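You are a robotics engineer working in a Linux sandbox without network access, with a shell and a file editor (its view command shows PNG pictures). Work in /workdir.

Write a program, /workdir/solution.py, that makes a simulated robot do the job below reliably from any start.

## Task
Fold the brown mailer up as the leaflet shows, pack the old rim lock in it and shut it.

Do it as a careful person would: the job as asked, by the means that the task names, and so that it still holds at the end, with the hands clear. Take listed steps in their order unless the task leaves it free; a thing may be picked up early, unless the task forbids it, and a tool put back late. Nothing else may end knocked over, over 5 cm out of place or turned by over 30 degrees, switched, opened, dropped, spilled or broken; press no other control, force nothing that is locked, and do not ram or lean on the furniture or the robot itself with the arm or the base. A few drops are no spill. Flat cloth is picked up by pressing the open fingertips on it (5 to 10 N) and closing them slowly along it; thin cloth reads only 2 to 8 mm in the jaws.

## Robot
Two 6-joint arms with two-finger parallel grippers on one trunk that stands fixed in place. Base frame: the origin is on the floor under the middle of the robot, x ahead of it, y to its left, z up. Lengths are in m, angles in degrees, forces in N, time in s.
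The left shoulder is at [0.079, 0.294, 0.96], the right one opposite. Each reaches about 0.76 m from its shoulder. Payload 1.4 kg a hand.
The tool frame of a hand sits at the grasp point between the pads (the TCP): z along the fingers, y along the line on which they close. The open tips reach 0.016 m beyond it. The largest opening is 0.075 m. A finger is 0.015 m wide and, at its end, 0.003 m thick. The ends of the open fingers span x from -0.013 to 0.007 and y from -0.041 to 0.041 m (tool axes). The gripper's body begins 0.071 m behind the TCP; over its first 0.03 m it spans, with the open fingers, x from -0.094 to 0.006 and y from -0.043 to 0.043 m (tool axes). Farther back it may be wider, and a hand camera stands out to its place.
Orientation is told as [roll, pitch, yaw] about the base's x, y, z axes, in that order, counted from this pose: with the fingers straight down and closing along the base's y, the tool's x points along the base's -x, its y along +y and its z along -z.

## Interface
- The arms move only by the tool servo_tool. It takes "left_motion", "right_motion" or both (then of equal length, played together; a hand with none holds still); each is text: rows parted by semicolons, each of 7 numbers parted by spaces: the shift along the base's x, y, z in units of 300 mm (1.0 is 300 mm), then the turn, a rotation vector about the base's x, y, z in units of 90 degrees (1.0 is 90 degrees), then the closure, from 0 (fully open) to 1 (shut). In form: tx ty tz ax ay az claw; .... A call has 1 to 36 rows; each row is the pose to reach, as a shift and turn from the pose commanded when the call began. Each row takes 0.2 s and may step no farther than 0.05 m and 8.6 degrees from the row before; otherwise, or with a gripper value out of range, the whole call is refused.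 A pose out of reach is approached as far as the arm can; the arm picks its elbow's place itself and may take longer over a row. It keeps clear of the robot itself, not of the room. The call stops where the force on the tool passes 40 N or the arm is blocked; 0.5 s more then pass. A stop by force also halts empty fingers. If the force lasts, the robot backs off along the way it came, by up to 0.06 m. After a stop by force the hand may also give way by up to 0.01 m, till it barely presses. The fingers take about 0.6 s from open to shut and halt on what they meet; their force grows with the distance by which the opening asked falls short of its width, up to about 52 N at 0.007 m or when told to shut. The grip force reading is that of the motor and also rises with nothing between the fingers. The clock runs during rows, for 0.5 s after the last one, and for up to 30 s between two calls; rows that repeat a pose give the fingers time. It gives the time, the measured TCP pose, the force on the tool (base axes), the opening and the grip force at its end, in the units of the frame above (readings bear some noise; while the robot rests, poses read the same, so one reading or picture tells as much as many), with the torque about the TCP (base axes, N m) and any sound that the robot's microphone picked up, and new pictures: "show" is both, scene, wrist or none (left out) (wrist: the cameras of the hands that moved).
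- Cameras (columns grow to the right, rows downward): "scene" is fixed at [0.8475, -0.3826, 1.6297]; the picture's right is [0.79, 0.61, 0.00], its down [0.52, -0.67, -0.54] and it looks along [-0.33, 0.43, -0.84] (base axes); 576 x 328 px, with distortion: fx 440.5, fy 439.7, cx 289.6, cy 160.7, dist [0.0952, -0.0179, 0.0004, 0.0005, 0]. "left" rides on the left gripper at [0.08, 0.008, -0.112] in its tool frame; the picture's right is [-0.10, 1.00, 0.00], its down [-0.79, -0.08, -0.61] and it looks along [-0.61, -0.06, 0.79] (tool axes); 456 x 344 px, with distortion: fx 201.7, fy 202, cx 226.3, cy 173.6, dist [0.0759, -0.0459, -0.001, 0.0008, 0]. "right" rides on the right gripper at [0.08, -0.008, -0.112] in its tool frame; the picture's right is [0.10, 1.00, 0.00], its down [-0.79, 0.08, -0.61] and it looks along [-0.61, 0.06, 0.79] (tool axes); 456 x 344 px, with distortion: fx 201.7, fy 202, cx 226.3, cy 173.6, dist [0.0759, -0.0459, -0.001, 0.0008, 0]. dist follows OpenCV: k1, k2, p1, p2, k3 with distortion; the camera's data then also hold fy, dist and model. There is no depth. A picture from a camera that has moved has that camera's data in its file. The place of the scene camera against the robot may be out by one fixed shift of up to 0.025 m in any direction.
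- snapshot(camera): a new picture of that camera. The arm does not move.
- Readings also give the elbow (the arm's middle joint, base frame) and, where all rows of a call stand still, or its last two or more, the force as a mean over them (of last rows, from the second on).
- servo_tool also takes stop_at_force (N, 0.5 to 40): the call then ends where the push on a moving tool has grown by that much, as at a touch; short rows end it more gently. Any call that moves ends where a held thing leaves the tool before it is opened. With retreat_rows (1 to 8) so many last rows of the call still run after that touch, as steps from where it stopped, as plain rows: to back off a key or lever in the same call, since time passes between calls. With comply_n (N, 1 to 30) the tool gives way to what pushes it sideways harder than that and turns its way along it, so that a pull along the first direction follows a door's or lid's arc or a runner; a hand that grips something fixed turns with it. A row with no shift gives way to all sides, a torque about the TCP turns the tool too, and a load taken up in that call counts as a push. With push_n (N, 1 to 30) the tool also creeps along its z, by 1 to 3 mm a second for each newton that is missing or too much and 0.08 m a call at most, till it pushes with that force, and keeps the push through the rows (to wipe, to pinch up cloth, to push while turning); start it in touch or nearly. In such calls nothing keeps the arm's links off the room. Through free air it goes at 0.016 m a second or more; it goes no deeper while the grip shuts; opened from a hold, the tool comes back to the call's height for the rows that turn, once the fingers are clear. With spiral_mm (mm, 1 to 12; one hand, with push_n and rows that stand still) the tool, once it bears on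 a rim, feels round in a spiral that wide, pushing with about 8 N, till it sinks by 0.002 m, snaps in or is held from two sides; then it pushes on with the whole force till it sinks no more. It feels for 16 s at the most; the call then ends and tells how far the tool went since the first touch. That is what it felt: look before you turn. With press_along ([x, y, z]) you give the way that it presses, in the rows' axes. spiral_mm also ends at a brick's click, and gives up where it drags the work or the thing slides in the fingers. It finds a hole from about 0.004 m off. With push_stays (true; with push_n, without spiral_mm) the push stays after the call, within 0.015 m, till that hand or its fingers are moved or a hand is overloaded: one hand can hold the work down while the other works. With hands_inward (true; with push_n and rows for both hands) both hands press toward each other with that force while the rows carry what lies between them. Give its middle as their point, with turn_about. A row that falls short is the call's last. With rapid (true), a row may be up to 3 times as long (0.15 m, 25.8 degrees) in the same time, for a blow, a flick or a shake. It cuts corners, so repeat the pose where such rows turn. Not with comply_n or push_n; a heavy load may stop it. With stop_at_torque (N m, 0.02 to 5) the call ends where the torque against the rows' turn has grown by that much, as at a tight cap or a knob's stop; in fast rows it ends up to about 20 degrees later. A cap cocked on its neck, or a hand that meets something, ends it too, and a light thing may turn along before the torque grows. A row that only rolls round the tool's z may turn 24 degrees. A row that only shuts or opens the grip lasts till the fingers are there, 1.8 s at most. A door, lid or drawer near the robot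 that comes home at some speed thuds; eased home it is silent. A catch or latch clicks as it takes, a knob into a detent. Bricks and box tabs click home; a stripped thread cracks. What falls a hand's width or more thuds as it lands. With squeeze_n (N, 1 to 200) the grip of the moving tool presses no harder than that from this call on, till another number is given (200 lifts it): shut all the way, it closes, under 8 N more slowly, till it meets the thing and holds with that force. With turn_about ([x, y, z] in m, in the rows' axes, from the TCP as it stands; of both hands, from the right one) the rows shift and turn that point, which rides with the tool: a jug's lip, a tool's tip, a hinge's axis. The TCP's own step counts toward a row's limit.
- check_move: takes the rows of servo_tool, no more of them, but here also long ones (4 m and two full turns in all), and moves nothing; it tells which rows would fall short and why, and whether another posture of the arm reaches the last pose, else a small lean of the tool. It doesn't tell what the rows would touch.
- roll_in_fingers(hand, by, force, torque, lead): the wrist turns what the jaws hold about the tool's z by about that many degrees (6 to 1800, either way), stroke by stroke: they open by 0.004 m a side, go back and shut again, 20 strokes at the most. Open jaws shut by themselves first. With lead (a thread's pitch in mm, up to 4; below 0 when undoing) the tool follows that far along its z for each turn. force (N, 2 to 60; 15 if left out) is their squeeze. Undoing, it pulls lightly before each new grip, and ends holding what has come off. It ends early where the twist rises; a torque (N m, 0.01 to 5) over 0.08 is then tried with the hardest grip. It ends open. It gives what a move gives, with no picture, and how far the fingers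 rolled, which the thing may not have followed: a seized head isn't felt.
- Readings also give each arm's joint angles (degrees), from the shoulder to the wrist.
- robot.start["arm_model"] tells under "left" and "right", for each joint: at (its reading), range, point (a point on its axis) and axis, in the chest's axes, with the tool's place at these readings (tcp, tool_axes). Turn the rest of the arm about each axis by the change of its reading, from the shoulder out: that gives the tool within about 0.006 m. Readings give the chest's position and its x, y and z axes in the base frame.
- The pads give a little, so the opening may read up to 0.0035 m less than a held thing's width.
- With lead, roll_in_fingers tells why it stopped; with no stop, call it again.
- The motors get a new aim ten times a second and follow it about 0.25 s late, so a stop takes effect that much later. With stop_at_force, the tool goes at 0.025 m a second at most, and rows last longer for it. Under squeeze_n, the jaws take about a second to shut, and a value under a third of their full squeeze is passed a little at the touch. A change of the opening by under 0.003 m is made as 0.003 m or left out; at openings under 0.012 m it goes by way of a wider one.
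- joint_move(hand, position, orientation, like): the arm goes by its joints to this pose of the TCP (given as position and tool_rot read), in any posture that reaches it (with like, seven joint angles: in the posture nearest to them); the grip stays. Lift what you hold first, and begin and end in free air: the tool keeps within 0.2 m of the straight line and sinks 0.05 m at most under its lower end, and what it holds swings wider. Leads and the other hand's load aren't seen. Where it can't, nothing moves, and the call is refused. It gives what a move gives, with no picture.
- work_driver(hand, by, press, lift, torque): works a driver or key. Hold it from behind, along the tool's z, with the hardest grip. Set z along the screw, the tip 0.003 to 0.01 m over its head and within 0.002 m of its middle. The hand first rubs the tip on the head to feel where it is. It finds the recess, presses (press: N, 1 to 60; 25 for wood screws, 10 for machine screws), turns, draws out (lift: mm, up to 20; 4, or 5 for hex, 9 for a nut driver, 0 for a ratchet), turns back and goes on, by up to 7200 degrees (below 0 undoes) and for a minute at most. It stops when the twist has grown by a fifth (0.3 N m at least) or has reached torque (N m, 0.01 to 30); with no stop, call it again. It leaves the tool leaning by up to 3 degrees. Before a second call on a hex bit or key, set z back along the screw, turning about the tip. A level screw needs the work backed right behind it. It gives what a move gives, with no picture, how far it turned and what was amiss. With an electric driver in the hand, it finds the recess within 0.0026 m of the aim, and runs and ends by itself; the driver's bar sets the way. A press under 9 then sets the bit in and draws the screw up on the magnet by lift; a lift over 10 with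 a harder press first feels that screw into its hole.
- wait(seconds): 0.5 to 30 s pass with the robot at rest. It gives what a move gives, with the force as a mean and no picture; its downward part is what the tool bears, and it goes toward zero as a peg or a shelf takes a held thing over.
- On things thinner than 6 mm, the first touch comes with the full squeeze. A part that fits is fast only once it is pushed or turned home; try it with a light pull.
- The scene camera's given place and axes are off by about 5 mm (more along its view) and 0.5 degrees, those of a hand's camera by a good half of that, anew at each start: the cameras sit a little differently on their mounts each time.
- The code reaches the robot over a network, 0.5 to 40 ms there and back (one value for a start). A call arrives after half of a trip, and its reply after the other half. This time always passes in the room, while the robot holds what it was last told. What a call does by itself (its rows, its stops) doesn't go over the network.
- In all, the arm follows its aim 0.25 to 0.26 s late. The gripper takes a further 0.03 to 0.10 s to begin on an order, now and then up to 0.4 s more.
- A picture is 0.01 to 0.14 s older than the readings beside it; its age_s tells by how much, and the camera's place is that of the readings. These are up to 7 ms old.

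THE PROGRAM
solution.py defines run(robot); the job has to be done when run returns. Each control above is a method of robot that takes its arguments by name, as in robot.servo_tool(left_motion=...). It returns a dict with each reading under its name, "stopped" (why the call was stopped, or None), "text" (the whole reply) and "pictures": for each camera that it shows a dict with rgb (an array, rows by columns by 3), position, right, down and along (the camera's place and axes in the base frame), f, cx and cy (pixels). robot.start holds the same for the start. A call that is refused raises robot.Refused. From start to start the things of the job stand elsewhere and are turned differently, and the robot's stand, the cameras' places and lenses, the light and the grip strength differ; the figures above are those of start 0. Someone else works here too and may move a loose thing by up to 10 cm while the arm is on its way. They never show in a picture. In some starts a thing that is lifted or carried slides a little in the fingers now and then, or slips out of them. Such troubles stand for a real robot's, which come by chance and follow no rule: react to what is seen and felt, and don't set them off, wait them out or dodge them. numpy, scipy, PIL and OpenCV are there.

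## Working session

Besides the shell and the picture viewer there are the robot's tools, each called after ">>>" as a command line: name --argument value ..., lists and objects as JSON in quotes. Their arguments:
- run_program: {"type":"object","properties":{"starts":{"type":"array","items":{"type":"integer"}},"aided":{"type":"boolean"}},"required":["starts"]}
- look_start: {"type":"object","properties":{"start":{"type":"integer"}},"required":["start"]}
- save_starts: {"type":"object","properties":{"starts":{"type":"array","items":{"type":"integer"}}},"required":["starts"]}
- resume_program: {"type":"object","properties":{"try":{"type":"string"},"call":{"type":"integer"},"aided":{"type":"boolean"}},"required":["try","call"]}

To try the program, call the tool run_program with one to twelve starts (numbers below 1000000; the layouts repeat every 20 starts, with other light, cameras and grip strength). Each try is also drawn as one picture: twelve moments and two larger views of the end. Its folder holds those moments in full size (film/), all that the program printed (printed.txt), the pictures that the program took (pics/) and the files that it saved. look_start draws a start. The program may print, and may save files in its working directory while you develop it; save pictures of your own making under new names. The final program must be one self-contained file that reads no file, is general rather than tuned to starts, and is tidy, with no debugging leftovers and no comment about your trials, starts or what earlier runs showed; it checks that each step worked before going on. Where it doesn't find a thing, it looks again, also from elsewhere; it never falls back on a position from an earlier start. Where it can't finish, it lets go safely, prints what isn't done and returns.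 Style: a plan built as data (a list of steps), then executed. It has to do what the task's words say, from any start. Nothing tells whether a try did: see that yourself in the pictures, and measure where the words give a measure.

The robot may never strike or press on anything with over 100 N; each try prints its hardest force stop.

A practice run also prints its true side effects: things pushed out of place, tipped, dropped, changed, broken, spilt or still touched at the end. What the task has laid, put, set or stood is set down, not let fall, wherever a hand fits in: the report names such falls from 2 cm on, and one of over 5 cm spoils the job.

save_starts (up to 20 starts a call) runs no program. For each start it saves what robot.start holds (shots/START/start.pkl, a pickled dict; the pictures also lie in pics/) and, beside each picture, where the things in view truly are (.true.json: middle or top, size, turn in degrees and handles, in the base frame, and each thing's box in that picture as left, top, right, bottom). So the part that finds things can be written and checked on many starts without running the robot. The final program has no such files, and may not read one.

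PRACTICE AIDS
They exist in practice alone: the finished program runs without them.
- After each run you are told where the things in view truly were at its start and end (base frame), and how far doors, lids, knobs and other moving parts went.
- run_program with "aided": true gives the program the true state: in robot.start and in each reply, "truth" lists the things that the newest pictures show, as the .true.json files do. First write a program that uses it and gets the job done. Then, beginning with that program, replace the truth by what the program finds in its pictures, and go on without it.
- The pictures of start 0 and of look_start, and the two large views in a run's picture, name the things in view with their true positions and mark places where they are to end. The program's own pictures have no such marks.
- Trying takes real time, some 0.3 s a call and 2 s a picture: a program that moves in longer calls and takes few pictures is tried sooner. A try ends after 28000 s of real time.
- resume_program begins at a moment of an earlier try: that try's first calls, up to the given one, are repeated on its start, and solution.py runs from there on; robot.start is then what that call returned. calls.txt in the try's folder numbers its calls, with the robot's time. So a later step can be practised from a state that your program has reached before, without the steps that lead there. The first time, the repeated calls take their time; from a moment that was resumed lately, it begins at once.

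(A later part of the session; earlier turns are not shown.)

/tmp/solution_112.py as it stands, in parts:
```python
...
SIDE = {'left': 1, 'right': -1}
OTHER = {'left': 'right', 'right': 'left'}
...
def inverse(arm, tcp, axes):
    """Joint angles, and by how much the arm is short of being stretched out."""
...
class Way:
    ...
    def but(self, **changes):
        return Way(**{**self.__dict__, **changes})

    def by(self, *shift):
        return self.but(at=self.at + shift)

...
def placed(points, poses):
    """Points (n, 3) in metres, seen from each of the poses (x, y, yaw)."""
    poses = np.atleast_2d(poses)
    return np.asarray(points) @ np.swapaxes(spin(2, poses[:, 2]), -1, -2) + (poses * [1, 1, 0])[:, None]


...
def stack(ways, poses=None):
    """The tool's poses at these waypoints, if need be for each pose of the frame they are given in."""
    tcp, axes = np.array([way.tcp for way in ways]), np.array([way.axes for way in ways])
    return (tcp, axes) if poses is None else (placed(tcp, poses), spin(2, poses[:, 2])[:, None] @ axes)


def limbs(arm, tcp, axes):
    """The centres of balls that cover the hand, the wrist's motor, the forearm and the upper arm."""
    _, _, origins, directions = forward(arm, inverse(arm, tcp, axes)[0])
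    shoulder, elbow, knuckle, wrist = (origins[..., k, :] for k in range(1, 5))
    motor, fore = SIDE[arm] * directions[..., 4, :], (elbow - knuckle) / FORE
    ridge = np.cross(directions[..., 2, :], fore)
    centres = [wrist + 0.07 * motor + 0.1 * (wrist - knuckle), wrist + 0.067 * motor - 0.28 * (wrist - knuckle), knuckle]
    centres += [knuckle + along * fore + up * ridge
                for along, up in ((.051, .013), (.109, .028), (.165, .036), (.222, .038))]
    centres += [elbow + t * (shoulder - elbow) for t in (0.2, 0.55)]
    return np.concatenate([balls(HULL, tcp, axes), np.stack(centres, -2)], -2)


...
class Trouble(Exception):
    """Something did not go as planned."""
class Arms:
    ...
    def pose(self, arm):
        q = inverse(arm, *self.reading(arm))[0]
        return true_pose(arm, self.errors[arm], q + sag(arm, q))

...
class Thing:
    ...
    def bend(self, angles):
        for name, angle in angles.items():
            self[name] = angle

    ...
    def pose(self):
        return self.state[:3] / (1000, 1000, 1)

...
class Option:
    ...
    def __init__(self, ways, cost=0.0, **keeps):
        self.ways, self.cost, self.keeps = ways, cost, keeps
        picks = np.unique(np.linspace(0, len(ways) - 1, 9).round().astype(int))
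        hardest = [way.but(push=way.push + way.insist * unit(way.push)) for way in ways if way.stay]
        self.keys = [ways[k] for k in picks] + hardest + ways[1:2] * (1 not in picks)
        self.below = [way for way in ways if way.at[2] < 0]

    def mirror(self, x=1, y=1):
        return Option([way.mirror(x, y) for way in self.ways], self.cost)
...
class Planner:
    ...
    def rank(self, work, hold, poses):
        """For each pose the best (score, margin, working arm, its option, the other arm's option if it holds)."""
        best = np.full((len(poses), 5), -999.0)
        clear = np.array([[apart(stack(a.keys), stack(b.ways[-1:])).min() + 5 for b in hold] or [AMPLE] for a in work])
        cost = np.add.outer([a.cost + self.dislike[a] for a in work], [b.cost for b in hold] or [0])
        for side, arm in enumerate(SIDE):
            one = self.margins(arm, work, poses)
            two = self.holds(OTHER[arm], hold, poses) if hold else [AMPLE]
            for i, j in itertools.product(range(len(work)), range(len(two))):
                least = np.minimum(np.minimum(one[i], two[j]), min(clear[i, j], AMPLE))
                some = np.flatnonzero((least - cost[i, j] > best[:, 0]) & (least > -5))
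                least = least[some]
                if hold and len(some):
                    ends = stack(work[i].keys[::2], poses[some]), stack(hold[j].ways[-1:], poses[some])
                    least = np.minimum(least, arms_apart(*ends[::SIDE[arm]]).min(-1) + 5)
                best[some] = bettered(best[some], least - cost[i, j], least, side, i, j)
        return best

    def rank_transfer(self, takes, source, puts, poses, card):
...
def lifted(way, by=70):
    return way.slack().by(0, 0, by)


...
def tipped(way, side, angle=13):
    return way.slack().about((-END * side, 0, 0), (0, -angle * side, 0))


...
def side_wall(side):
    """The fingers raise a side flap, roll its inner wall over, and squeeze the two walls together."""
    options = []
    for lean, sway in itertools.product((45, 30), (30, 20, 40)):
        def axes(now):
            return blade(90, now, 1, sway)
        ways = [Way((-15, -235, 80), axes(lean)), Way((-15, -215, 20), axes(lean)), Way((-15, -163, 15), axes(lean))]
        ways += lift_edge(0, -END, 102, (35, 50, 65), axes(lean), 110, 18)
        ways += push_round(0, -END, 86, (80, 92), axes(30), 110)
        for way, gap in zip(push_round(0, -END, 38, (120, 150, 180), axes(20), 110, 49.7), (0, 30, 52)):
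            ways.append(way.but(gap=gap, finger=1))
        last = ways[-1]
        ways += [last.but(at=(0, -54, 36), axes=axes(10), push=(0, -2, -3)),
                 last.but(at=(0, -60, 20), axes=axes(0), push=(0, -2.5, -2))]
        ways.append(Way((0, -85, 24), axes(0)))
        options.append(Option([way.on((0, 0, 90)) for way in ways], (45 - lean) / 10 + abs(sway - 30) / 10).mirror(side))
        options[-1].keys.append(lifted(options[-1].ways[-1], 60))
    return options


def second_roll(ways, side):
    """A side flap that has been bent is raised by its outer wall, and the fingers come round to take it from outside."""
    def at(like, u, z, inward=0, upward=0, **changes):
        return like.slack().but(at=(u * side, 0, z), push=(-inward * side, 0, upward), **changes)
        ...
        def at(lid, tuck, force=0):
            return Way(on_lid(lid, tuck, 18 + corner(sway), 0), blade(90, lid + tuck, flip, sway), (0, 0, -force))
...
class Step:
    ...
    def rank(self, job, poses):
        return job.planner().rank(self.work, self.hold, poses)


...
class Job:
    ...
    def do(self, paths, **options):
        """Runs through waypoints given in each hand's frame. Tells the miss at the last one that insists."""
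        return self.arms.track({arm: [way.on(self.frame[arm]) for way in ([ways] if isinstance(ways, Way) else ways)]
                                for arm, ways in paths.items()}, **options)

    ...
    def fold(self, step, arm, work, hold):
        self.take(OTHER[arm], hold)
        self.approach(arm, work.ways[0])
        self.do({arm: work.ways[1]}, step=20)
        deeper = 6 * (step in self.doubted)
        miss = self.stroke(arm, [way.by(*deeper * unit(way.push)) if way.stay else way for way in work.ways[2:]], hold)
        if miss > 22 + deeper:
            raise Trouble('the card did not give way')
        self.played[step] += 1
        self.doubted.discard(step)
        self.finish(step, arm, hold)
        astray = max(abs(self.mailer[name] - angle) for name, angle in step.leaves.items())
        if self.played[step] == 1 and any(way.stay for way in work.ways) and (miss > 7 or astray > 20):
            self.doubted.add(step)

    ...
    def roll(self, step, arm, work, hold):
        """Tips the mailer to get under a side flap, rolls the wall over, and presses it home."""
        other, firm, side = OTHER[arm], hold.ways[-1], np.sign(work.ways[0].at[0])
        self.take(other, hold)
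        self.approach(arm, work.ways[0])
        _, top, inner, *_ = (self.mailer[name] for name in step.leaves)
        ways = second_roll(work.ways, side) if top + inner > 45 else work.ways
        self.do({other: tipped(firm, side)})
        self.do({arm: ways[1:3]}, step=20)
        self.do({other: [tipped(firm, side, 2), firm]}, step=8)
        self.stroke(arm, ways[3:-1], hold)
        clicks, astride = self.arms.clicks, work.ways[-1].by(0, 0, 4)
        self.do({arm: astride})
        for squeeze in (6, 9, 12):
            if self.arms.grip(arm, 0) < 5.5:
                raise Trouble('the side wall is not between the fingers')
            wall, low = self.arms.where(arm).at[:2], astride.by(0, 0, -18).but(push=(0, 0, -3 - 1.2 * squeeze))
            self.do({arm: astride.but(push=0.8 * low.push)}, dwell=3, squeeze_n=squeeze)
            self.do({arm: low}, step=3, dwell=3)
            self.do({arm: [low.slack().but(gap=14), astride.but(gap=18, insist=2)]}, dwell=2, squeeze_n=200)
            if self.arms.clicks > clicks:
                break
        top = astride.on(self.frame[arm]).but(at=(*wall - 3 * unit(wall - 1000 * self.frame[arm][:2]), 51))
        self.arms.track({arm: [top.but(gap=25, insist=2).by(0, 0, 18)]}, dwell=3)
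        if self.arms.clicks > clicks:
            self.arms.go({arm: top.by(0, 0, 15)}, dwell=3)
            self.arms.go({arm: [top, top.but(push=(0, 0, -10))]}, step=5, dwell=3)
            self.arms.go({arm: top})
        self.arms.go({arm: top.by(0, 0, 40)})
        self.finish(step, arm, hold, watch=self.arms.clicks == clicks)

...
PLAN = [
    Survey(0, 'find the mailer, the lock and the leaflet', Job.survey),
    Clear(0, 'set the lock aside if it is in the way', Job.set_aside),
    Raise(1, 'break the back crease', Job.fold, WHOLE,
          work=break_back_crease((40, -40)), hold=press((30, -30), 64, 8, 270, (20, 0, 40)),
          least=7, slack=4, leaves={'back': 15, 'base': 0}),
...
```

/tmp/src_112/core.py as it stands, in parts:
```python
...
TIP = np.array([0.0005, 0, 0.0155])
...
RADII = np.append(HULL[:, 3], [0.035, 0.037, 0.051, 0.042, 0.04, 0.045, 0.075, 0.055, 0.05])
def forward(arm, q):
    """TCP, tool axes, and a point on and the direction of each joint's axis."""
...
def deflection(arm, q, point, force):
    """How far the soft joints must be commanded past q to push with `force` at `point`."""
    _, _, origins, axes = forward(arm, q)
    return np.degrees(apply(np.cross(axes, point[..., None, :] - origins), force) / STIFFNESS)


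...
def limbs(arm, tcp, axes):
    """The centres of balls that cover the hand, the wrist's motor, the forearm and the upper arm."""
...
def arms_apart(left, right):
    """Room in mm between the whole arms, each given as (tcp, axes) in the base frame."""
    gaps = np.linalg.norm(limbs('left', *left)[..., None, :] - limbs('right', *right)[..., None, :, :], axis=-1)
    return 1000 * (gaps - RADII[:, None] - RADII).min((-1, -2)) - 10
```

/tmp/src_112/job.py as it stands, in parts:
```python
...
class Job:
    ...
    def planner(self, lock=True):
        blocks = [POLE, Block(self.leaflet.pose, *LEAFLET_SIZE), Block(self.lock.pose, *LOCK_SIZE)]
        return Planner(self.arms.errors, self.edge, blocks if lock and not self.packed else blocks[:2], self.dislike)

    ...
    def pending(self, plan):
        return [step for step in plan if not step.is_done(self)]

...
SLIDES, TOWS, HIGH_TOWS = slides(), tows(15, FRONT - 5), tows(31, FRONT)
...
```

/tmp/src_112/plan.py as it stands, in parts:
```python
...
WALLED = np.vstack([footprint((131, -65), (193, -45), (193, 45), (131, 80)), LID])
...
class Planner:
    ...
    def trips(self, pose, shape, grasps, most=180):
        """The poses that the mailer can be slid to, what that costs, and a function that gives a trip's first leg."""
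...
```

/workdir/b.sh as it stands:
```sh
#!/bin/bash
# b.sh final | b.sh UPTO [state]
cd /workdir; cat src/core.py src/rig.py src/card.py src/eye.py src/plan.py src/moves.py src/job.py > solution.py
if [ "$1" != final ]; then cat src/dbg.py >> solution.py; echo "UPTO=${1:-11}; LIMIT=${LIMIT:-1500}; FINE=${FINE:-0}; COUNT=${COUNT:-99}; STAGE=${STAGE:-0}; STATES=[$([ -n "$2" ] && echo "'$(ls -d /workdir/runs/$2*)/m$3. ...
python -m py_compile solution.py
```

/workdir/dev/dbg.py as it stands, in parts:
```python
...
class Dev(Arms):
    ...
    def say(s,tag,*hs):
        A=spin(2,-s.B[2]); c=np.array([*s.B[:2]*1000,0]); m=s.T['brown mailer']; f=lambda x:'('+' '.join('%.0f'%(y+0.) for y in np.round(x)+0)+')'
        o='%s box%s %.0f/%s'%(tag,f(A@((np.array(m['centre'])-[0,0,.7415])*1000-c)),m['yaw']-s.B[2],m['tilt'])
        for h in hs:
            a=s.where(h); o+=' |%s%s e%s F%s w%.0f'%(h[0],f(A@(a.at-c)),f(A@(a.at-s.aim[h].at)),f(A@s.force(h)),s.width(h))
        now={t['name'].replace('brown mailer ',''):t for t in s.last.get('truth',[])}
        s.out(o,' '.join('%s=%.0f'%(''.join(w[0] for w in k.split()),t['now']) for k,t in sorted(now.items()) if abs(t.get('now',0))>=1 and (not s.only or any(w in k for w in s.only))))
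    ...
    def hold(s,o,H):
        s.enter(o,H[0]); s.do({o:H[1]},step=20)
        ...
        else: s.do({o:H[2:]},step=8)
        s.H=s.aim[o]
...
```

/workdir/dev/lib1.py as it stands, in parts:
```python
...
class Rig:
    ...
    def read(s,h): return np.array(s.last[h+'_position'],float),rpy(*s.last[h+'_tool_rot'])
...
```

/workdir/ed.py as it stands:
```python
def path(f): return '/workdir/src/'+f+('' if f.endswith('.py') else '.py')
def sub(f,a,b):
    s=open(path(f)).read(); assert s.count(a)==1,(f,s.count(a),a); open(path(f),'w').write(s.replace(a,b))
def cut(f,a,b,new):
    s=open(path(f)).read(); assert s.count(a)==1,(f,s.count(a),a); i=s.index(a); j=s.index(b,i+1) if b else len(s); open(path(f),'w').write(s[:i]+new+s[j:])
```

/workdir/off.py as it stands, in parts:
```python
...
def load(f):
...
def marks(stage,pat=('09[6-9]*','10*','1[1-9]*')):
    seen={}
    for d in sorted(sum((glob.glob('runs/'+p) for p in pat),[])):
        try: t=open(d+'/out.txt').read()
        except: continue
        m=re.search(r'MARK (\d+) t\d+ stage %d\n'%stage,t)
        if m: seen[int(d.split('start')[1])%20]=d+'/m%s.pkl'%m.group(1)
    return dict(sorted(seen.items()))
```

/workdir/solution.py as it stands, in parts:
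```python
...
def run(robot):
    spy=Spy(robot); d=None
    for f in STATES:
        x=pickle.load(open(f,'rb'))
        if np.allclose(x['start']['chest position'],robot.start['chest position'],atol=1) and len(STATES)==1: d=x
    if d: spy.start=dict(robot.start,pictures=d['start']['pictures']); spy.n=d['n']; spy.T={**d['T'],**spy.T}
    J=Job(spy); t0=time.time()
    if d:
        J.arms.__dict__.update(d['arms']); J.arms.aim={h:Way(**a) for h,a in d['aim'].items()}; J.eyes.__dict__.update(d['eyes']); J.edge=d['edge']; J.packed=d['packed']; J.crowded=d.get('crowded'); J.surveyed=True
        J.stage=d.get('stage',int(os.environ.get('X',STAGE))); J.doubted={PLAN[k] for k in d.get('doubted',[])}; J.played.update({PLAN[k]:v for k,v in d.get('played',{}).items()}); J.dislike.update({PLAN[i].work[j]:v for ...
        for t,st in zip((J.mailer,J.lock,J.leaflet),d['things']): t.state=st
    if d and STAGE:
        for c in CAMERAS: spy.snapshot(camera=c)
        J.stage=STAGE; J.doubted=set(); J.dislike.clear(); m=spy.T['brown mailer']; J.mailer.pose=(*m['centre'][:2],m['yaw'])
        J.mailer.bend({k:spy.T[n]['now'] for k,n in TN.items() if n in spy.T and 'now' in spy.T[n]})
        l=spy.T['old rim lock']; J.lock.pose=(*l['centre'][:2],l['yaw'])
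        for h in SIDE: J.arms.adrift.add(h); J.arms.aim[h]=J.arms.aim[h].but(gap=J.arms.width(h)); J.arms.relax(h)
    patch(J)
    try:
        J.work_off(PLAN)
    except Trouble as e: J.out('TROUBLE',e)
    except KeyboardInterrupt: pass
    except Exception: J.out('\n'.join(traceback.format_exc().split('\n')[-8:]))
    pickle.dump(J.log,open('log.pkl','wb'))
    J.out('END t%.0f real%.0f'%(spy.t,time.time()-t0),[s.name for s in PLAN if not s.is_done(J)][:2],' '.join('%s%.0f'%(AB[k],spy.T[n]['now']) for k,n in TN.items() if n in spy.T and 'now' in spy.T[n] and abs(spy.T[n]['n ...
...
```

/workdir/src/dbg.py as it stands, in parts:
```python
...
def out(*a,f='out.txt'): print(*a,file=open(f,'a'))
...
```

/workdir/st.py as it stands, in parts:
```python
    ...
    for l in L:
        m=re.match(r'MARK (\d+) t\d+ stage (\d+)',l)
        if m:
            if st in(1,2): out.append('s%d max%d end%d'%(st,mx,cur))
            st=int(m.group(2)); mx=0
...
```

>>> resume_program --try "112_start501" --call 380 --aided true

```text
start 501: the program ran to its end; ended at 847 s after 216 calls; force stops 0; side effects: none; picture: runs/114_start501/film.png
truly, at the start (base frame, m): brown mailer middle [0.336, 0.317, 0.741], turned -9.0 degrees; old rim lock middle [0.599, 0.351, 0.75], turned -3.0 degrees; brown mailer inside top [0.336, 0.321, 0.743], turned -9.0 degrees; brown mailer left back ear middle [0.242, 0.405, 0.741], turned to 0.0 degrees (shut 90.0, open 0.0); brown mailer back wall middle [0.347, 0.39, 0.741], turned to -0.0 degrees (shut 90.0, open 0.0); brown mailer left outer wall middle [0.225, 0.334, 0.741], turned to -0.0 degrees (shut 90.0, open 0.0); brown mailer left lid wing middle [0.265, 0.476, 0.741], turned to 0.0 degrees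 (shut 90.0, open 0.0); brown mailer left wall top middle [0.198, 0.338, 0.741], turned to -0.0 degrees (shut 90.0, open 0.0); brown mailer lid middle [0.358, 0.461, 0.741], turned to -0.0 degrees (shut 90.0, open 0.0); brown mailer left inner wall middle [0.171, 0.342, 0.741], turned to 0.0 degrees (shut 90.0, open 0.0); brown mailer left front ear middle [0.22, 0.262, 0.741], turned to -0.0 degrees (shut 90.0, open 0.0); brown mailer front wall middle [0.325, 0.245, 0.741], turned to 0.0 degrees (shut 90.0, open 0.0); brown mailer tuck flap middle [0.368, 0.529, 0.741], turned to -0.0 degrees (shut 90.0, open 0.0); brown mailer right back ear middle [0.451, 0.373, 0.741], turned to 0.0 degrees (shut 90.0, open 0.0); brown mailer right lid wing middle [0.451, 0.448, 0.741], turned to 0.0 degrees (shut 90.0, open 0.0); brown mailer right outer wall middle [0.447, 0.301, 0.741], turned to -0.0 degrees (shut 90.0, open 0.0)
truly, at the end (base frame, m): brown mailer middle [0.406, 0.25, 0.741], turned -77.0 degrees; old rim lock middle [0.599, 0.351, 0.75], turned -3.0 degrees; brown mailer inside top [0.41, 0.251, 0.743], turned -77.0 degrees; brown mailer left lid wing middle [0.455, 0.357, 0.833], turned to -1.1 degrees (shut 90.0, open 0.0); brown mailer left wall top middle [0.387, 0.333, 0.789], turned to 93.4 degrees (shut 90.0, open 0.0); brown mailer tuck flap middle [0.504, 0.272, 0.894], turned to -0.7 degrees (shut 90.0, open 0.0); brown mailer lid middle [0.475, 0.266, 0.833], turned to -25.0 degrees (shut 90.0, open 0.0); brown mailer left outer wall middle [0.386, 0.336, 0.766], turned to 89.4 degrees (shut 90.0, open 0.0); brown mailer left inner wall middle [0.388, 0.329, 0.766], turned to 85.7 degrees (shut 90.0, open 0.0); brown mailer front wall middle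 [0.358, 0.239, 0.765], turned to 90.5 degrees (shut 90.0, open 0.0); brown mailer back wall middle [0.455, 0.261, 0.766], turned to 89.4 degrees (shut 90.0, open 0.0); brown mailer right wall top middle [0.426, 0.167, 0.79], turned to 82.0 degrees (shut 90.0, open 0.0); brown mailer right lid wing middle [0.497, 0.174, 0.834], turned to 0.0 degrees (shut 90.0, open 0.0); brown mailer right inner wall middle [0.425, 0.17, 0.767], turned to 97.0 degrees (shut 90.0, open 0.0); brown mailer right outer wall middle [0.426, 0.163, 0.766], turned to 89.5 degrees (shut 90.0, open 0.0); mailer leaflet middle [0.368, 0.658, 0.873], turned -4.0 degrees
truly, parts that move: brown mailer left back ear turns from 90 (shut) to 0 (open) degrees: 0 at the start, -78.9 to 152.8 on the way, 89.4 at the end; brown mailer back wall turns from 90 (shut) to 0 (open) degrees: -0 at the start, -0 to 160.8 on the way, 89.4 at the end; brown mailer left outer wall turns from 90 (shut) to 0 (open) degrees: -0 at the start, -0 to 90.5 on the way, 89.4 at the end; brown mailer left lid wing turns from 90 (shut) to 0 (open) degrees: 0 at the start, -1.2 to 0 on the way, -1.1 at the end; brown mailer left wall top turns from 90 (shut) to 0 (open) degrees: -0 at the start, -1 to 98.4 on the way, 93.4 at the end; brown mailer lid turns from 90 (shut) to 0 (open) degrees: -0 at the start, -48.9 to 5.3 on the way, -25 at the end; brown mailer left inner wall turns from 90 (shut) to 0 (open) degrees: 0 at the start, -1.1 to 111.2 on the way, 85.7 at the end; brown mailer left front ear turns from 90 (shut) to 0 (open) degrees: -0 at the start, -0 to 156.7 on the way, 89.4 at the end
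roll the left side wall over: a pose was out of reach
roll the left side wall over: a pose was out of reach
roll the left side wall over: the side wall is not between the fingers
```

```bash
cd /workdir && ls -d runs/114*; cat runs/114*/trace.txt | cut -c1-190 | head -120
```

```text
runs/114_start501
MARK 473 t591 stage 5
 > roll the right side wall over: right m12 opt 5/1
    474 lock at (599 351 750) -3.0
  474 t594 box(391 257 -89) |l(-25 -54 90) e(0 0 0) w75 fr=69 ba=82 li=-25 lfe=90 lbe=86 rfe=90 rbe=88
   look 477 err(2 0 0) cov0.99 
  478 t597 box(391 257 -89) |l(-23 -55 14) e(1 -1 -1) w75 
  479 t598 box(391 257 -89) |l(-23 -55 14) e(1 -1 -1) w75 
  480 t600 box(387 256 -90) |l(-22 -51 13) e(1 0 -2) w2 fr=90
  481 t601 box(387 256 -90) |l(-22 -51 13) e(1 -1 -2) w2 
  482 t602 box(386 256 -90) |l(-23 -50 12) e(0 -1 -3) w2 
  483 t605 box(386 256 -90) |r(238 -4 77) e(2 2 -3) w0 
   look 486 err(1 0 1) cov0.99 
  487 t608 box(387 261 -90) |l(-25 -51 28) e(-1 0 0) w2 lo=10 tilt=12
  488 t610 box(387 261 -90) |r(222 -14 19) e(2 -1 -1) w0 
  489 t611 box(388 263 -90) |r(177 -14 10) e(6 0 -5) w0 
  490 t612 box(388 259 -89) |l(-22 -50 19) e(-1 2 2) w2 fr=87 lo=2 ro=15 rt=8 ri=7 tilt=3
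  491 t613 box(388 262 -89) |l(-23 -51 12) e(-5 0 -3) w2 tilt=0
  492 t614 box(389 264 -88) |r(174 -15 17) e(12 -9 -13) w0 |l(-23 -51 12) e(-6 1 -3) w2 rt=13 ri=12
  493 t615 box(390 265 -87) |r(146 -14 48) e(1 -4 -2) w0 |l(-23 -52 12) e(-6 1 -3) w2 ro=39 rt=17
  494 t616 box(390 265 -87) |r(120 -9 66) e(-2 -1 2) w0 |l(-23 -52 12) e(-6 1 -3) w2 ro=62 rt=11 ri=5
  495 t617 box(390 265 -87) |r(117 -10 82) e(0 -1 -4) w0 |l(-23 -52 12) e(-6 1 -3) w2 ro=67
  496 t618 box(390 265 -87) |r(96 -8 90) e(-3 0 3) w0 |l(-23 -52 12) e(-6 1 -3) w2 ro=83
  497 t618 box(390 265 -87) |r(77 -9 87) e(-5 -2 2) w0 |l(-23 -52 12) e(-6 1 -3) w2 rbe=90 ro=90 rt=16 ri=9
  498 t619 box(390 265 -87) |r(65 -10 72) e(-1 -3 0) w30 |l(-23 -52 12) e(-6 1 -3) w2 rt=43 ri=14
  499 t620 box(390 265 -87) |r(59 -7 52) e(0 0 -2) w52 |l(-23 -52 12) e(-6 1 -3) w2 rt=84
  500 t621 box(390 265 -87) |r(67 -7 35) e(4 -1 -1) w52 |l(-23 -52 12) e(-6 1 -3) w2 rt=89 ri=50
  501 t622 box(390 264 -88) |r(72 -5 20) e(4 0 0) w52 |l(-23 -52 12) e(-5 1 -3) w2 ri=73
   stroke miss 0
  502 t624 box(388 258 -89) |r(86 -5 24) e(-2 -2 -4) w8 rt=69 ri=111
  503 t624 box(388 258 -89) |r(86 -5 24) e(-2 -3 -4) w8 
  504 t626 box(387 258 -90) |r(86 -5 21) e(-1 -6 -7) w9 
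  505 t628 box(387 258 -90) |r(87 -5 19) e(-1 -5 9) w9 rt=74 ri=106
    505 right : row 4 (row 4: the arm would meet the other arm; short by 0.007 m and 1.0 degrees) (-8 23 0 132 29 59 -95) (64 65 0 55 38 124 56)
  506 t628 box(387 258 -90) |r(87 -5 19) e(-1 -5 9) w9 
    506 right : row 1 (row 1: the arm would meet the other arm; short by 0.011 m and 0.0 degrees) (-8 23 0 132 29 59 -95) (64 65 0 55 38 124 56)
  507 t629 box(387 258 -90) |r(86 -5 19) e(-1 -5 9) w9 
    507 right : row 1 (row 1: the arm would meet the other arm; short by 0.014 m and 0.0 degrees) (-8 23 0 132 29 59 -95) (64 65 0 55 38 124 56)
TROUBLE 507 a pose was out of reach
  509 t631 box(387 258 -90) |l(-22 -50 13) e(2 1 1) w2 |r(85 -5 22) e(-1 0 3) w9 
  510 t631 box(387 258 -90) |r(85 -5 22) e(0 0 0) w9 
  511 t632 box(387 258 -90) |r(86 -6 20) e(1 -1 -2) w34 
  512 t633 box(387 258 -90) |r(88 -25 41) e(2 -1 -4) w34 
  513 t634 box(387 258 -90) |r(87 -25 103) e(1 -1 -2) w34 
  514 t635 box(387 258 -90) |l(-22 -50 13) e(1 0 0) w2 
  515 t636 box(387 258 -90) |l(-22 -50 13) e(1 0 0) w27 fr=81
  516 t637 box(387 258 -90) |l(-37 -51 40) e(0 -1 1) w27 
  517 t638 box(387 258 -90) |l(-37 -51 99) e(0 -1 0) w27 
  518 t642 box(387 258 -90) |l(-134 -60 213) e(0 -3 3) w75 
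  519 t645 box(387 258 -90) |r(151 -52 292) e(0 1 0) w75 
MARK 519 t645 stage 5
   look 522 err(2 1 1) cov0.99 rt 0/74
 > roll the right side wall over: right m12 opt 5/1
  523 t652 box(387 258 -90) |l(-22 -55 89) e(0 0 -1) w75 
   look 526 err(3 1 0) cov0.99 ro -11/90 rt 0/74 ri 0/104
  527 t655 box(387 258 -90) |l(-22 -57 13) e(0 -3 -2) w75 
  528 t656 box(387 258 -90) |l(-22 -57 13) e(0 -3 -2) w75 
  529 t659 box(382 257 -90) |l(-23 -50 13) e(0 -1 -2) w2 fr=90
  530 t660 box(382 257 -90) |l(-23 -50 13) e(0 -1 -2) w2 
  531 t661 box(382 257 -90) |l(-25 -51 12) e(-2 -3 -3) w2 
  532 t664 box(382 257 -90) |r(238 -8 81) e(1 0 1) w0 
   look 535 err(2 0 0) cov1.00 ro -9/90 rt 0/74 ri 0/104
  536 t667 box(382 261 -90) |l(-26 -50 29) e(-2 -1 0) w2 lo=11 tilt=13
  537 t668 box(382 261 -90) |r(220 -16 20) e(0 0 0) w0 
  538 t669 box(383 261 -90) |r(169 -16 15) e(0 0 0) w0 
  539 t670 box(384 260 -90) |l(-22 -50 19) e(-2 1 1) w2 fr=88 lo=2 tilt=3
  540 t672 box(382 261 -90) |l(-23 -50 12) e(-4 -1 -3) w2 tilt=0
  541 t672 box(382 261 -90) |r(151 2 38) e(-9 2 8) w0 |l(-23 -50 12) e(-4 -2 -3) w2 
  542 t674 box(382 261 -90) |r(132 1 57) e(-9 1 8) w0 |l(-23 -50 12) e(-4 -2 -3) w2 
  543 t674 box(382 261 -90) |r(109 1 76) e(-10 1 12) w0 |l(-23 -50 12) e(-4 -2 -3) w2 
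  544 t675 box(382 261 -90) |r(105 0 91) e(-8 0 6) w0 |l(-23 -50 12) e(-4 -2 -3) w2 
  545 t676 box(382 261 -90) |r(86 -2 94) e(-9 -1 6) w0 |l(-23 -50 12) e(-4 -2 -3) w2 
  546 t677 box(382 261 -90) |r(67 -8 84) e(-12 -8 0) w0 |l(-23 -50 12) e(-4 -2 -3) w2 
  547 t678 box(382 261 -90) |r(63 -11 63) e(0 -11 -10) w30 |l(-23 -50 12) e(-4 -2 -3) w2 
  548 t679 box(382 261 -90) |r(72 -15 27) e(17 -14 -27) w52 |l(-23 -50 12) e(-4 -2 -3) w2 
  549 t680 box(382 261 -90) |r(79 -9 16) e(20 -9 -20) w52 |l(-23 -50 12) e(-4 -2 -3) w2 
  550 t681 box(382 261 -90) |r(81 -6 8) e(16 -5 -12) w52 |l(-23 -50 12) e(-4 -2 -3) w2 rt=77 ri=104
   stroke miss 0
  551 t682 box(381 255 -91) |r(86 -4 15) e(1 -6 -13) w9 fr=90
  552 t683 box(381 255 -91) |r(86 -4 15) e(1 -6 -13) w9 
  553 t685 box(380 255 -91) |r(86 -6 12) e(2 -9 -16) w9 
  554 t686 box(380 255 -91) |r(86 -7 10) e(2 -10 0) w9 
    554 right : row 2 (row 2: the arm would meet the other arm; short by 0.003 m and 0.0 degrees) (-8 23 0 132 30 59 -97) (64 66 0 55 39 124 58)
  555 t686 box(380 255 -91) |r(86 -6 10) e(1 -10 0) w9 
    555 right : row 1 (row 1: the arm would meet the other arm; short by 0.007 m and 0.0 degrees) (-8 23 0 132 30 59 -97) (64 66 0 55 39 124 58)
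  556 t687 box(380 255 -91) |r(86 -7 10) e(1 -10 0) w9 
    556 right : row 1 (row 1: the arm would meet the other arm; short by 0.011 m and 0.0 degrees) (-8 23 0 132 30 59 -97) (64 66 0 55 39 124 58)
  557 t688 box(380 255 -91) |r(86 -7 10) e(1 -10 0) w9 
    557 right : row 1 (row 1: the arm would meet the other arm; short by 0.015 m and 0.0 degrees) (-8 23 0 132 30 59 -97) (64 66 0 55 39 124 58)
TROUBLE 557 a pose was out of reach
  559 t689 box(380 255 -91) |l(-23 -50 13) e(2 0 1) w2 |r(85 -7 11) e(-1 0 2) w9 
  560 t690 box(380 255 -91) |r(84 -7 12) e(0 0 0) w9 
  561 t691 box(380 255 -91) |r(84 -7 12) e(0 0 1) w34 
  562 t692 box(380 255 -91) |r(85 -26 32) e(0 0 -3) w34 
  563 t694 box(380 255 -91) |r(86 -26 91) e(1 -1 -4) w34 
  564 t694 box(380 255 -91) |l(-23 -50 13) e(0 0 0) w2 
  565 t695 box(380 255 -91) |l(-23 -50 13) e(1 0 0) w27 fr=81
  566 t696 box(380 255 -91) |l(-39 -50 39) e(-1 0 0) w27 
  567 t698 box(380 255 -91) |l(-39 -50 100) e(-1 0 1) w27 
  568 t701 box(380 255 -91) |l(-135 -59 209) e(0 -1 0) w75 
  569 t704 box(380 255 -91) |r(181 -37 272) e(1 0 0) w75 
MARK 569 t704 stage 5
   look 572 err(2 0 0) cov0.99 ro -10/90 rt -0/76
   lock 575 True cov0.65 (-6 2 0)
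  576 t714 box(380 255 -91) |r(213 -47 244) e(0 1 0) w75 
  577 t717 box(380 255 -91) |l(26 -54 89) e(-1 0 -1) w75 
   look 580 err(3 0 -1) cov0.99 ro -10/90 rt -0/76 ri -0/103
  581 t720 box(380 255 -91) |l(26 -56 14) e(-1 -2 -1) w75 
  582 t721 box(380 255 -91) |l(26 -56 14) e(-1 -2 -1) w75 
  583 t724 box(374 255 -92) |l(26 -50 13) e(-1 -2 -2) w2 fr=90
  584 t724 box(374 255 -92) |l(26 -50 13) e(-1 -2 -2) w2 
  585 t725 box(374 255 -92) |l(26 -50 13) e(-1 -2 -2) w2 
  586 t727 box(425 255 -76) |l(26 -50 19) e(-3 0 0) w2 fr=86 tilt=3
  587 t728 box(425 255 -76) |l(24 -50 19) e(-2 1 0) w2 
  588 t729 box(425 255 -76) |l(24 -51 19) e(-2 -1 0) w75 fr=82 tilt=0
  589 t730 box(425 255 -76) |l(27 -50 91) e(-1 0 1) w75 
  590 t733 box(425 255 -76) |l(-52 -11 189) e(-2 0 1) w75 
   look 593 err(1 0 0) cov0.99 rt 0/76 ri 0/103
 carried left(25 -54 15) 5 to(430 253 -76) miss(-5 2 0)
 > roll the right side wall over: right m25 opt 2/10
  594 t738 box(425 255 -76) |l(-43 -55 89) e(0 0 -1) w75 
```

```bash
cd /workdir && cat runs/114*/trace.txt | cut -c1-150 | sed -n '121,250p' | grep -v '^    [0-9]* lock' | awk 'NR<75'; grep -c "heard" runs/11[01]*/out.txt; grep -h "heard" runs/11[01]*/out.txt | sed 's/[0-9]\+//g' | sort | uniq -c
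```

```text
   look 597 err(1 0 0) cov0.99 ro 4/90 rt 0/76 ri 0/103
  598 t740 box(425 255 -76) |l(-44 -56 14) e(-1 -2 -1) w75 
  599 t741 box(425 255 -76) |l(-45 -56 14) e(-2 -2 -1) w75 
  600 t744 box(418 252 -77) |l(-45 -50 12) e(-1 -2 -3) w2 fr=90
  601 t745 box(418 252 -77) |l(-44 -50 12) e(-1 -2 -3) w2 
  602 t746 box(418 252 -77) |l(-46 -51 10) e(-3 -3 -5) w2 
  603 t749 box(418 252 -77) |r(236 -5 77) e(1 -1 -3) w0 
   look 606 err(1 0 1) cov0.99 ro 4/90 rt 0/76 ri 0/103
  607 t752 box(419 256 -76) |l(-47 -50 23) e(-2 -1 -1) w2 lo=9 lt=2 tilt=12
  608 t754 box(419 256 -76) |r(220 -20 16) e(1 -2 -4) w0 
  609 t755 box(419 256 -76) |r(168 -19 15) e(1 -1 0) w0 
  610 t756 box(421 254 -76) |l(-45 -50 17) e(-1 0 0) w2 lo=2 tilt=3
  611 t757 box(417 256 -76) |l(-44 -51 11) e(-4 -4 -4) w2 tilt=0
  612 t758 box(417 256 -76) |r(155 2 38) e(-3 2 7) w0 |l(-44 -51 11) e(-4 -4 -4) w2 
  613 t759 box(417 256 -76) |r(134 1 58) e(-6 1 8) w0 |l(-44 -51 11) e(-4 -4 -4) w2 
  614 t760 box(417 256 -76) |r(111 -1 70) e(-7 0 6) w0 |l(-44 -51 11) e(-4 -4 -4) w2 
  615 t761 box(417 256 -76) |r(102 -2 90) e(-9 -2 4) w0 |l(-44 -51 11) e(-4 -4 -4) w2 
  616 t762 box(417 256 -76) |r(85 -2 92) e(-9 -2 5) w0 |l(-44 -51 11) e(-4 -4 -4) w2 
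  617 t763 box(417 256 -76) |r(63 -11 81) e(-14 -11 -4) w0 |l(-44 -51 11) e(-4 -4 -4) w2 
  618 t764 box(417 256 -76) |r(55 -11 66) e(-7 -11 -6) w30 |l(-44 -51 11) e(-4 -4 -4) w2 rt=80 ri=100
  619 t764 box(418 255 -76) |r(36 0 73) e(-18 0 19) w51 |l(-45 -52 11) e(-4 -4 -4) w2 ba=88
    619 heard: click
  620 t765 box(418 255 -76) |r(34 0 64) e(-24 1 28) w51 |l(-45 -52 11) e(-4 -4 -4) w2 
  621 t766 box(418 255 -76) |r(32 1 54) e(-32 2 34) w51 |l(-45 -51 11) e(-4 -4 -4) w2 
   stroke miss 0
  622 t768 box(418 254 -76) |r(78 -3 40) e(-10 -2 12) w0 rt=82 ri=97
  623 t768 box(418 254 -76) |r(78 -3 40) e(-10 -2 12) w0 
TROUBLE 623 the side wall is not between the fingers
  624 t769 box(417 255 -76) |l(-43 -50 13) e(1 1 1) w2 |r(77 -4 42) e(-2 -2 2) w0 
  625 t770 box(417 255 -76) |r(76 -4 44) e(-1 0 1) w0 
  626 t771 box(417 255 -76) |r(76 -4 44) e(-1 0 1) w0 
  627 t772 box(417 254 -76) |r(77 -24 63) e(0 0 -3) w0 
  628 t773 box(417 254 -76) |r(77 -25 122) e(0 -2 -3) w0 
  629 t774 box(417 255 -76) |l(-44 -50 13) e(0 0 0) w2 
  630 t775 box(417 255 -76) |l(-44 -50 13) e(0 0 0) w27 
  631 t776 box(417 255 -76) |l(-59 -50 40) e(0 0 1) w27 
  632 t777 box(417 255 -76) |l(-59 -51 99) e(0 -1 0) w27 
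  633 t780 box(417 255 -76) |l(-148 -21 212) e(0 0 0) w75 
  634 t783 box(417 255 -76) |r(97 -102 212) e(1 -1 -3) w75 
MARK 634 t783 stage 5
   look 637 err(2 0 0) cov0.99 ro 112/89 rt 0/82 ri 0/97
 > roll the left side wall over: left m14 opt 4/8
  638 t791 box(417 255 -76) |r(27 -55 90) e(1 -1 0) w75 
   look 641 err(1 0 -1) cov0.99 ro 112/89 rt 0/82 ri 0/97
  642 t794 box(417 255 -76) |r(27 -56 28) e(1 -1 0) w75 
  643 t794 box(417 255 -76) |r(27 -56 28) e(2 -1 0) w75 
  644 t797 box(410 252 -78) |r(29 -49 22) e(3 -2 -6) w2 
  645 t798 box(410 252 -77) |r(28 -49 22) e(3 -2 -6) w2 
  646 t799 box(410 252 -77) |r(29 -51 18) e(4 -4 -10) w2 
  647 t802 box(410 252 -77) |l(-235 -11 79) e(1 -1 -1) w0 
   look 650 err(1 -1 0) cov0.99 ro 111/89 rt 0/82 ri 0/97
  651 t805 box(410 249 -77) |r(33 -48 35) e(3 -1 -7) w2 tilt=12
  652 t806 box(410 249 -77) |l(-215 -15 19) e(1 -1 -1) w0 
  653 t808 box(413 245 -78) |l(-175 -16 16) e(-6 3 1) w0 
  654 t808 box(414 251 -77) |r(28 -50 31) e(4 1 0) w2 lo=16 lt=9 li=8 tilt=2
  655 t810 box(413 245 -78) |r(29 -50 19) e(10 -2 -9) w2 tilt=0
  656 t811 box(414 245 -78) |l(-166 -9 29) e(-6 -4 -1) w0 |r(29 -51 19) e(11 -2 -9) w3 lt=14 li=13
  657 t812 box(414 245 -78) |l(-147 -10 49) e(-5 -5 -1) w0 |r(29 -51 19) e(11 -2 -9) w2 lo=28 lt=24
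  658 t813 box(414 245 -78) |l(-122 -5 64) e(-2 -1 0) w0 |r(29 -51 19) e(11 -2 -9) w2 lo=56 lt=17 li=5
  659 t814 box(414 245 -78) |l(-113 -6 84) e(0 -2 -1) w0 |r(29 -51 19) e(11 -2 -9) w2 lo=66
  660 t814 box(414 245 -78) |l(-95 -6 88) e(0 -2 0) w0 |r(29 -51 19) e(11 -2 -9) w2 lbe=88 lo=78
  661 t815 box(414 245 -78) |l(-75 -7 85) e(4 -3 0) w0 |r(28 -51 19) e(10 -2 -9) w2 lo=90
  662 t816 box(414 245 -78) |l(-60 -6 72) e(3 -2 0) w30 |r(28 -51 19) e(10 -2 -9) w2 lt=44 li=13
  663 t817 box(414 245 -78) |l(-55 -6 51) e(1 -2 -3) w52 |r(28 -51 19) e(10 -2 -9) w2 lo=88 lt=86
  664 t818 box(414 245 -78) |l(-62 -6 35) e(-2 -2 -1) w52 |r(28 -51 19) e(10 -2 -9) w2 lo=86 li=48
  665 t819 box(414 245 -78) |l(-69 -5 19) e(-2 -1 -1) w52 |r(28 -51 19) e(10 -2 -9) w2 lo=89 lt=98 li=60
   stroke miss 0
  666 t820 box(412 250 -77) |l(-84 -6 23) e(3 -4 -5) w8 lt=69 li=111
  667 t821 box(412 250 -77) |l(-84 -6 23) e(2 -4 -5) w8 
  668 t823 box(411 250 -77) |l(-85 -7 22) e(1 -6 -6) w9 
  669 t826 box(411 250 -77) |l(-85 -7 5) e(1 -6 -5) w9 lt=83 li=98
    669 heard: click
  670 t827 box(411 250 -77) |l(-86 -1 29) e(0 0 1) w18 
  671 t829 box(411 250 -77) |l(-82 -4 70) e(-1 0 1) w25 
runs/110_start422/out.txt:2
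runs/110_start423/out.txt:2
runs/110_start425/out.txt:2
runs/110_start427/out.txt:2
runs/110_start430/out.txt:2
runs/110_start432/out.txt:2
runs/110_start433/out.txt:2
runs/110_start439/out.txt:2
runs/111_start420/out.txt:2
runs/111_start424/out.txt:2
runs/111_start426/out.txt:2
runs/111_start428/out.txt:2
runs/111_start435/out.txt:2
runs/111_start436/out.txt:2
runs/111_start437/out.txt:2
runs/111_start438/out.txt:2
runs/111_start441/out.txt:2
runs/111_start453/out.txt:2
     36      heard: click
```

```bash
cd /workdir && cat > c_.py <<'E'
exec(open('src/core.py').read())
ql=np.array([-8,23,132,29,59,-95.]);qr=np.array([64,65,55,38,124,56.])
L,R=forward('left',ql)[:2],forward('right',qr)[:2]
def show(L,R):
    g=np.linalg.norm(limbs('left',*L)[:,None]-limbs('right',*R)[None],axis=-1)-RADII[:,None]-RADII
    o=np.argsort(g.ravel())[:3]
    print('%.0f'%arms_apart(L,R),[np.unravel_index(k,g.shape) for k in o])
show(L,R)
pr=R[0]+R[1]@TIP; pl=L[0]+L[1]@TIP
for fl in (0,10):
  for fr in (0,5,10,14,17):
    q2=qr+deflection('right',qr,pr,(0,0,-fr)); q1=ql+deflection('left',ql,pl,(0,0,-fl))
    print(fl,fr,(1000*(forward('right',q2)[0]-R[0])).round(),end=' '); show(forward('left',q1)[:2],forward('right',q2)[:2])
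E
python c_.py
```

```text
6 [(np.int64(4), np.int64(9)), (np.int64(3), np.int64(3)), (np.int64(4), np.int64(11))]
0 0 [0. 0. 0.] 6 [(np.int64(4), np.int64(9)), (np.int64(3), np.int64(3)), (np.int64(4), np.int64(11))]
0 5 [-13. -16. -28.] -8 [(np.int64(4), np.int64(11)), (np.int64(3), np.int64(11)), (np.int64(5), np.int64(11))]
0 10 [-28. -33. -54.] -26 [(np.int64(4), np.int64(11)), (np.int64(3), np.int64(11)), (np.int64(4), np.int64(12))]
0 14 [-40. -47. -73.] -27 [(np.int64(4), np.int64(11)), (np.int64(4), np.int64(12)), (np.int64(3), np.int64(11))]
0 17 [-49. -59. -86.] -19 [(np.int64(4), np.int64(11)), (np.int64(4), np.int64(12)), (np.int64(3), np.int64(11))]
10 0 [0. 0. 0.] 4 [(np.int64(4), np.int64(9)), (np.int64(3), np.int64(9)), (np.int64(13), np.int64(11))]
10 5 [-13. -16. -28.] 6 [(np.int64(4), np.int64(11)), (np.int64(3), np.int64(11)), (np.int64(5), np.int64(11))]
10 10 [-28. -33. -54.] -14 [(np.int64(4), np.int64(11)), (np.int64(3), np.int64(11)), (np.int64(4), np.int64(12))]
10 14 [-40. -47. -73.] -22 [(np.int64(4), np.int64(11)), (np.int64(3), np.int64(11)), (np.int64(4), np.int64(12))]
10 17 [-49. -59. -86.] -19 [(np.int64(4), np.int64(11)), (np.int64(4), np.int64(12)), (np.int64(3), np.int64(11))]
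```

```bash
cd /workdir && cat > a_.py <<'E'
from ed import *
sub('job',"""        ways = second_roll(work.ways, side) if top + inner > 45 else work.ways
        self.do({other: tipped(firm, side)})
""","""        ways = second_roll(work.ways, side) if top + inner > 45 or self.played[step] % 2 else work.ways
        self.played[step] += 1
        self.doubted.add(step)
        self.do({other: tipped(firm, side)})
""")
sub('job',"""                raise Trouble('the side wall is not between the fingers')
""","""                raise Trouble('the side wall is not between the fingers')
            self.mailer.bend(step.leaves)
""")
sub('job',"""                break
        top = astride""","""                break
        self.doubted.discard(step)
        top = astride""")
sub('core',"""def limbs(arm, tcp, axes):""",'''def strained(arm, ways, poses):
    """Like `stack`, for the poses that are commanded so that the soft arm pushes as these waypoints say."""
    q, pushes = inverse(arm, *stack(ways, poses))[0], placed([way.push for way in ways], poses * [0, 0, 1])
    return forward(arm, q + deflection(arm, q, placed([way.point for way in ways], poses), pushes))[:2]


def limbs(arm, tcp, axes):''')
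sub('plan',"""                    least = np.minimum(least, arms_apart(*ends[::SIDE[arm]]).min(-1) + 5)
""","""                    least = np.minimum(least, arms_apart(*ends[::SIDE[arm]]).min(-1) + 5)
                    ends = strained(arm, work[i].hardest, poses[some]), strained(OTHER[arm], hold[j].hardest, poses[some])
                    least = np.minimum(least, arms_apart(*ends[::SIDE[arm]]).min(-1) + 15)
""")
sub('plan',"""        self.below = [way for way in ways if way.at[2] < 0]
""","""        self.below = [way for way in ways if way.at[2] < 0]
        self.hardest = [max(ways + hardest, key=lambda way: np.linalg.norm(way.push))]
""")
sub('moves',"""        options[-1].keys.append(lifted(options[-1].ways[-1], 60))
""","""        options[-1].keys.append(lifted(options[-1].ways[-1], 60))
        options[-1].hardest = [options[-1].ways[-1].by(0, 0, -14).but(push=(0, 0, -force)) for force in (5, 10)]
""")
E
python a_.py && ./b.sh final && cat > c_.py <<'E'
from off import *
import importlib.util
spec=importlib.util.spec_from_file_location('old','/tmp/solution_112.py'); O=importlib.util.module_from_spec(spec); spec.loader.exec_module(O)
def loadO(f):
    d=pickle.load(open(f,'rb')); R=types.SimpleNamespace(start=d['start']); J=O.Job(R)
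    J.arms.__dict__.update(d['arms']); J.eyes.__dict__.update(d['eyes']); J.edge=d['edge']; J.packed=d['packed']; J.crowded=False; J.surveyed=True; J.stage=d['stage']
    for t,st in zip((J.mailer,J.lock,J.leaflet),d['things']): t.state=st
    return J
# at the poses where steps were done: margins old/new
for d in sorted(glob.glob('runs/11[01]*')):
    t=open(d+'/out.txt').read(); row=[]
    ms=re.findall(r'MARK (\d+) t\d+ stage (\d+)\n(?:(?!MARK).*\n)*? > ([^:]+):',t)
    allm=re.findall(r'MARK (\d+)',t)
    for n,st,name in ms:
        if int(st) not in (1,2,3,4,5,8): continue
        nxt=allm[allm.index(n)+1]
        f=d+'/m%s.pkl'%nxt; J,K=load(f),loadO(f)
        k=[s.name for s in PLAN].index(name)
        a,b=O.PLAN[k].rank(K,K.mailer.pose[None])[0],PLAN[k].rank(J,J.mailer.pose[None])[0]
        if abs(a[0]-b[0])>1: row.append('%s %.0f>%.0f'%(name[-18:],a[1],b[1]))
    print(d[5:],row)
E
python c_.py
```

```text
110_start422 [' right back ear in 21>18']
110_start423 []
110_start425 []
110_start427 []
110_start430 []
110_start432 []
110_start433 ['e left back ear in 19>20', ' left front ear in 14>6', 'd the left wing in 25>24']
110_start439 []
111_start420 [' left front ear in 9>-4', ' right back ear in 25>14', 'right front ear in 18>15']
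111_start424 ['d the left wing in 25>25']
111_start426 []
111_start428 [' right back ear in 25>25', 'right front ear in 25>23']
111_start435 []
111_start436 [' the right wing in 20>13']
111_start437 ['d the left wing in 25>20']
111_start438 []
111_start441 [' right back ear in 25>22', ' the right wing in 25>17']
111_start453 []
```

```bash
cd /workdir && cat > a_.py <<'E'
from ed import *
sub('plan',"arms_apart(*ends[::SIDE[arm]]).min(-1) + 15)","arms_apart(*ends[::SIDE[arm]]).min(-1) + 20)")
E
python a_.py && ./b.sh final && cat > c_.py <<'E'
from off import *
J=load('runs/114_start501/m473.pkl')
steps=J.pending(PLAN); print([ (s.name,s.rank(J,J.mailer.pose[None])[0].round()) for s in steps[:2]])
for k,f in marks(5).items():
    J=load(f); J.spot_lock=lambda *a:None; J.eyes.views=lambda:None
    steps=J.pending(PLAN); pl=J.planner(); t=time.time()
    poses,cost,leg=pl.trips(J.mailer.pose,WALLED,TOWS); some=np.flatnonzero(np.isfinite(cost))
    out=[]
    for s in steps[:2]:
        r=s.rank(J,poses[some]); out.append((int(s.rank(J,J.mailer.pose[None])[0,1]),int((r[:,1]>15).sum()),int((r[:,1]>8).sum())))
    print(k,out,'%.1fs'%(time.time()-t))
E
python c_.py
```

```text
[('roll the left side wall over', array([-8., -5.,  0.,  3.,  5.])), ('roll the right side wall over', array([ 5.,  9.,  1.,  5., 10.]))]
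0 [(18, 188, 246), (6, 199, 237)] 13.4s
1 [(-4, 5, 14), (9, 7, 12)] 4.4s
2 [(10, 4, 12), (-999, 3, 8)] 3.7s
3 [(25, 61, 92), (25, 101, 131)] 12.3s
4 [(9, 25, 53), (15, 41, 67)] 9.3s
5 [(13, 16, 42), (14, 31, 49)] 10.3s
6 [(25, 67, 99), (25, 129, 148)] 9.9s
7 [(-999, 5, 13), (-999, 17, 35)] 7.9s
8 [(0, 3, 3), (14, 2, 6)] 5.6s
9 [(23, 28, 35), (23, 16, 22)] 5.7s
10 [(21, 98, 133), (25, 239, 280)] 13.3s
11 [(25, 131, 174), (25, 182, 225)] 13.2s
12 [(11, 99, 139), (3, 227, 261)] 13.0s
13 [(25, 181, 227), (25, 118, 146)] 14.6s
14 [(25, 86, 113), (25, 80, 99)] 11.6s
15 [(2, 6, 14), (16, 18, 26)] 5.4s
16 [(8, 34, 53), (25, 31, 45)] 8.6s
17 [(25, 71, 101), (18, 8, 17)] 9.4s
18 [(21, 16, 27), (25, 44, 60)] 8.4s
19 [(23, 47, 74), (25, 87, 129)] 10.6s
```

```bash
cd /workdir && cat > c_.py <<'E'
from off import *
import importlib.util
spec=importlib.util.spec_from_file_location('old','/tmp/solution_112.py'); O=importlib.util.module_from_spec(spec); spec.loader.exec_module(O)
def loadO(f):
    d=pickle.load(open(f,'rb')); R=types.SimpleNamespace(start=d['start']); J=O.Job(R)
    J.arms.__dict__.update(d['arms']); J.eyes.__dict__.update(d['eyes']); J.edge=d['edge']; J.packed=d['packed']; J.crowded=False; J.surveyed=True; J.stage=d['stage']
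    for t,st in zip((J.mailer,J.lock,J.leaflet),d['things']): t.state=st
    return J
for st in (4,5):
  for k,f in marks(st).items():
    if k not in (1,2,7,8,15,17): continue
    J=load(f); K=loadO(f); pl=J.planner()
    poses,cost,leg=pl.trips(J.mailer.pose,WALLED,TOWS); some=np.flatnonzero(np.isfinite(cost))
    out=[]
    for i,s in enumerate(PLAN):
        if s.stage!=st: continue
        r=s.rank(J,poses[some]); o=O.PLAN[i].rank(K,poses[some]); out.append('%d>%d (%d>%d)'%((o[:,1]>8).sum(),(r[:,1]>8).sum(),o[:,1].max(),r[:,1].max()))
    print(st,k,out)
E
python c_.py
```

```text
4 1 ['176>176 (25>25)', '240>234 (25>25)', '317>304 (25>25)', '195>194 (25>25)']
4 2 ['128>128 (25>25)', '257>248 (25>25)', '251>231 (25>25)', '184>179 (25>25)']
4 7 ['646>638 (25>25)', '582>564 (25>25)', '650>615 (25>25)', '600>576 (25>25)']
4 8 ['154>154 (25>25)', '198>194 (25>25)', '293>283 (25>25)', '171>170 (25>25)']
4 15 ['151>151 (25>25)', '173>162 (25>25)', '295>290 (25>25)', '152>153 (25>25)']
4 17 ['560>559 (25>25)', '627>611 (25>25)', '716>699 (25>25)', '620>612 (25>25)']
5 1 ['14>14 (16>16)', '12>12 (25>25)']
5 2 ['12>12 (25>25)', '8>8 (25>25)']
5 7 ['13>13 (25>25)', '35>35 (25>25)']
5 8 ['3>3 (20>20)', '6>6 (25>25)']
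5 15 ['14>14 (25>25)', '27>26 (25>25)']
5 17 ['101>101 (25>25)', '20>17 (25>25)']
```

```bash
cd /workdir && cat > a_.py <<'E'
from ed import *
sub('dbg',"        l=spy.T['old rim lock']; J.lock.pose","        J.played.update({s:globals().get('PLAYED',0) for s in PLAN if s.stage==5})\n        l=spy.T['old rim lock']; J.lock.pose")
E
python a_.py; STAGE=5 FINE=1 COUNT=4 LIMIT=2600 ./b.sh 5 113_start501 468 && echo "PLAYED=1" >> solution.py
```

```text
(no output)
```

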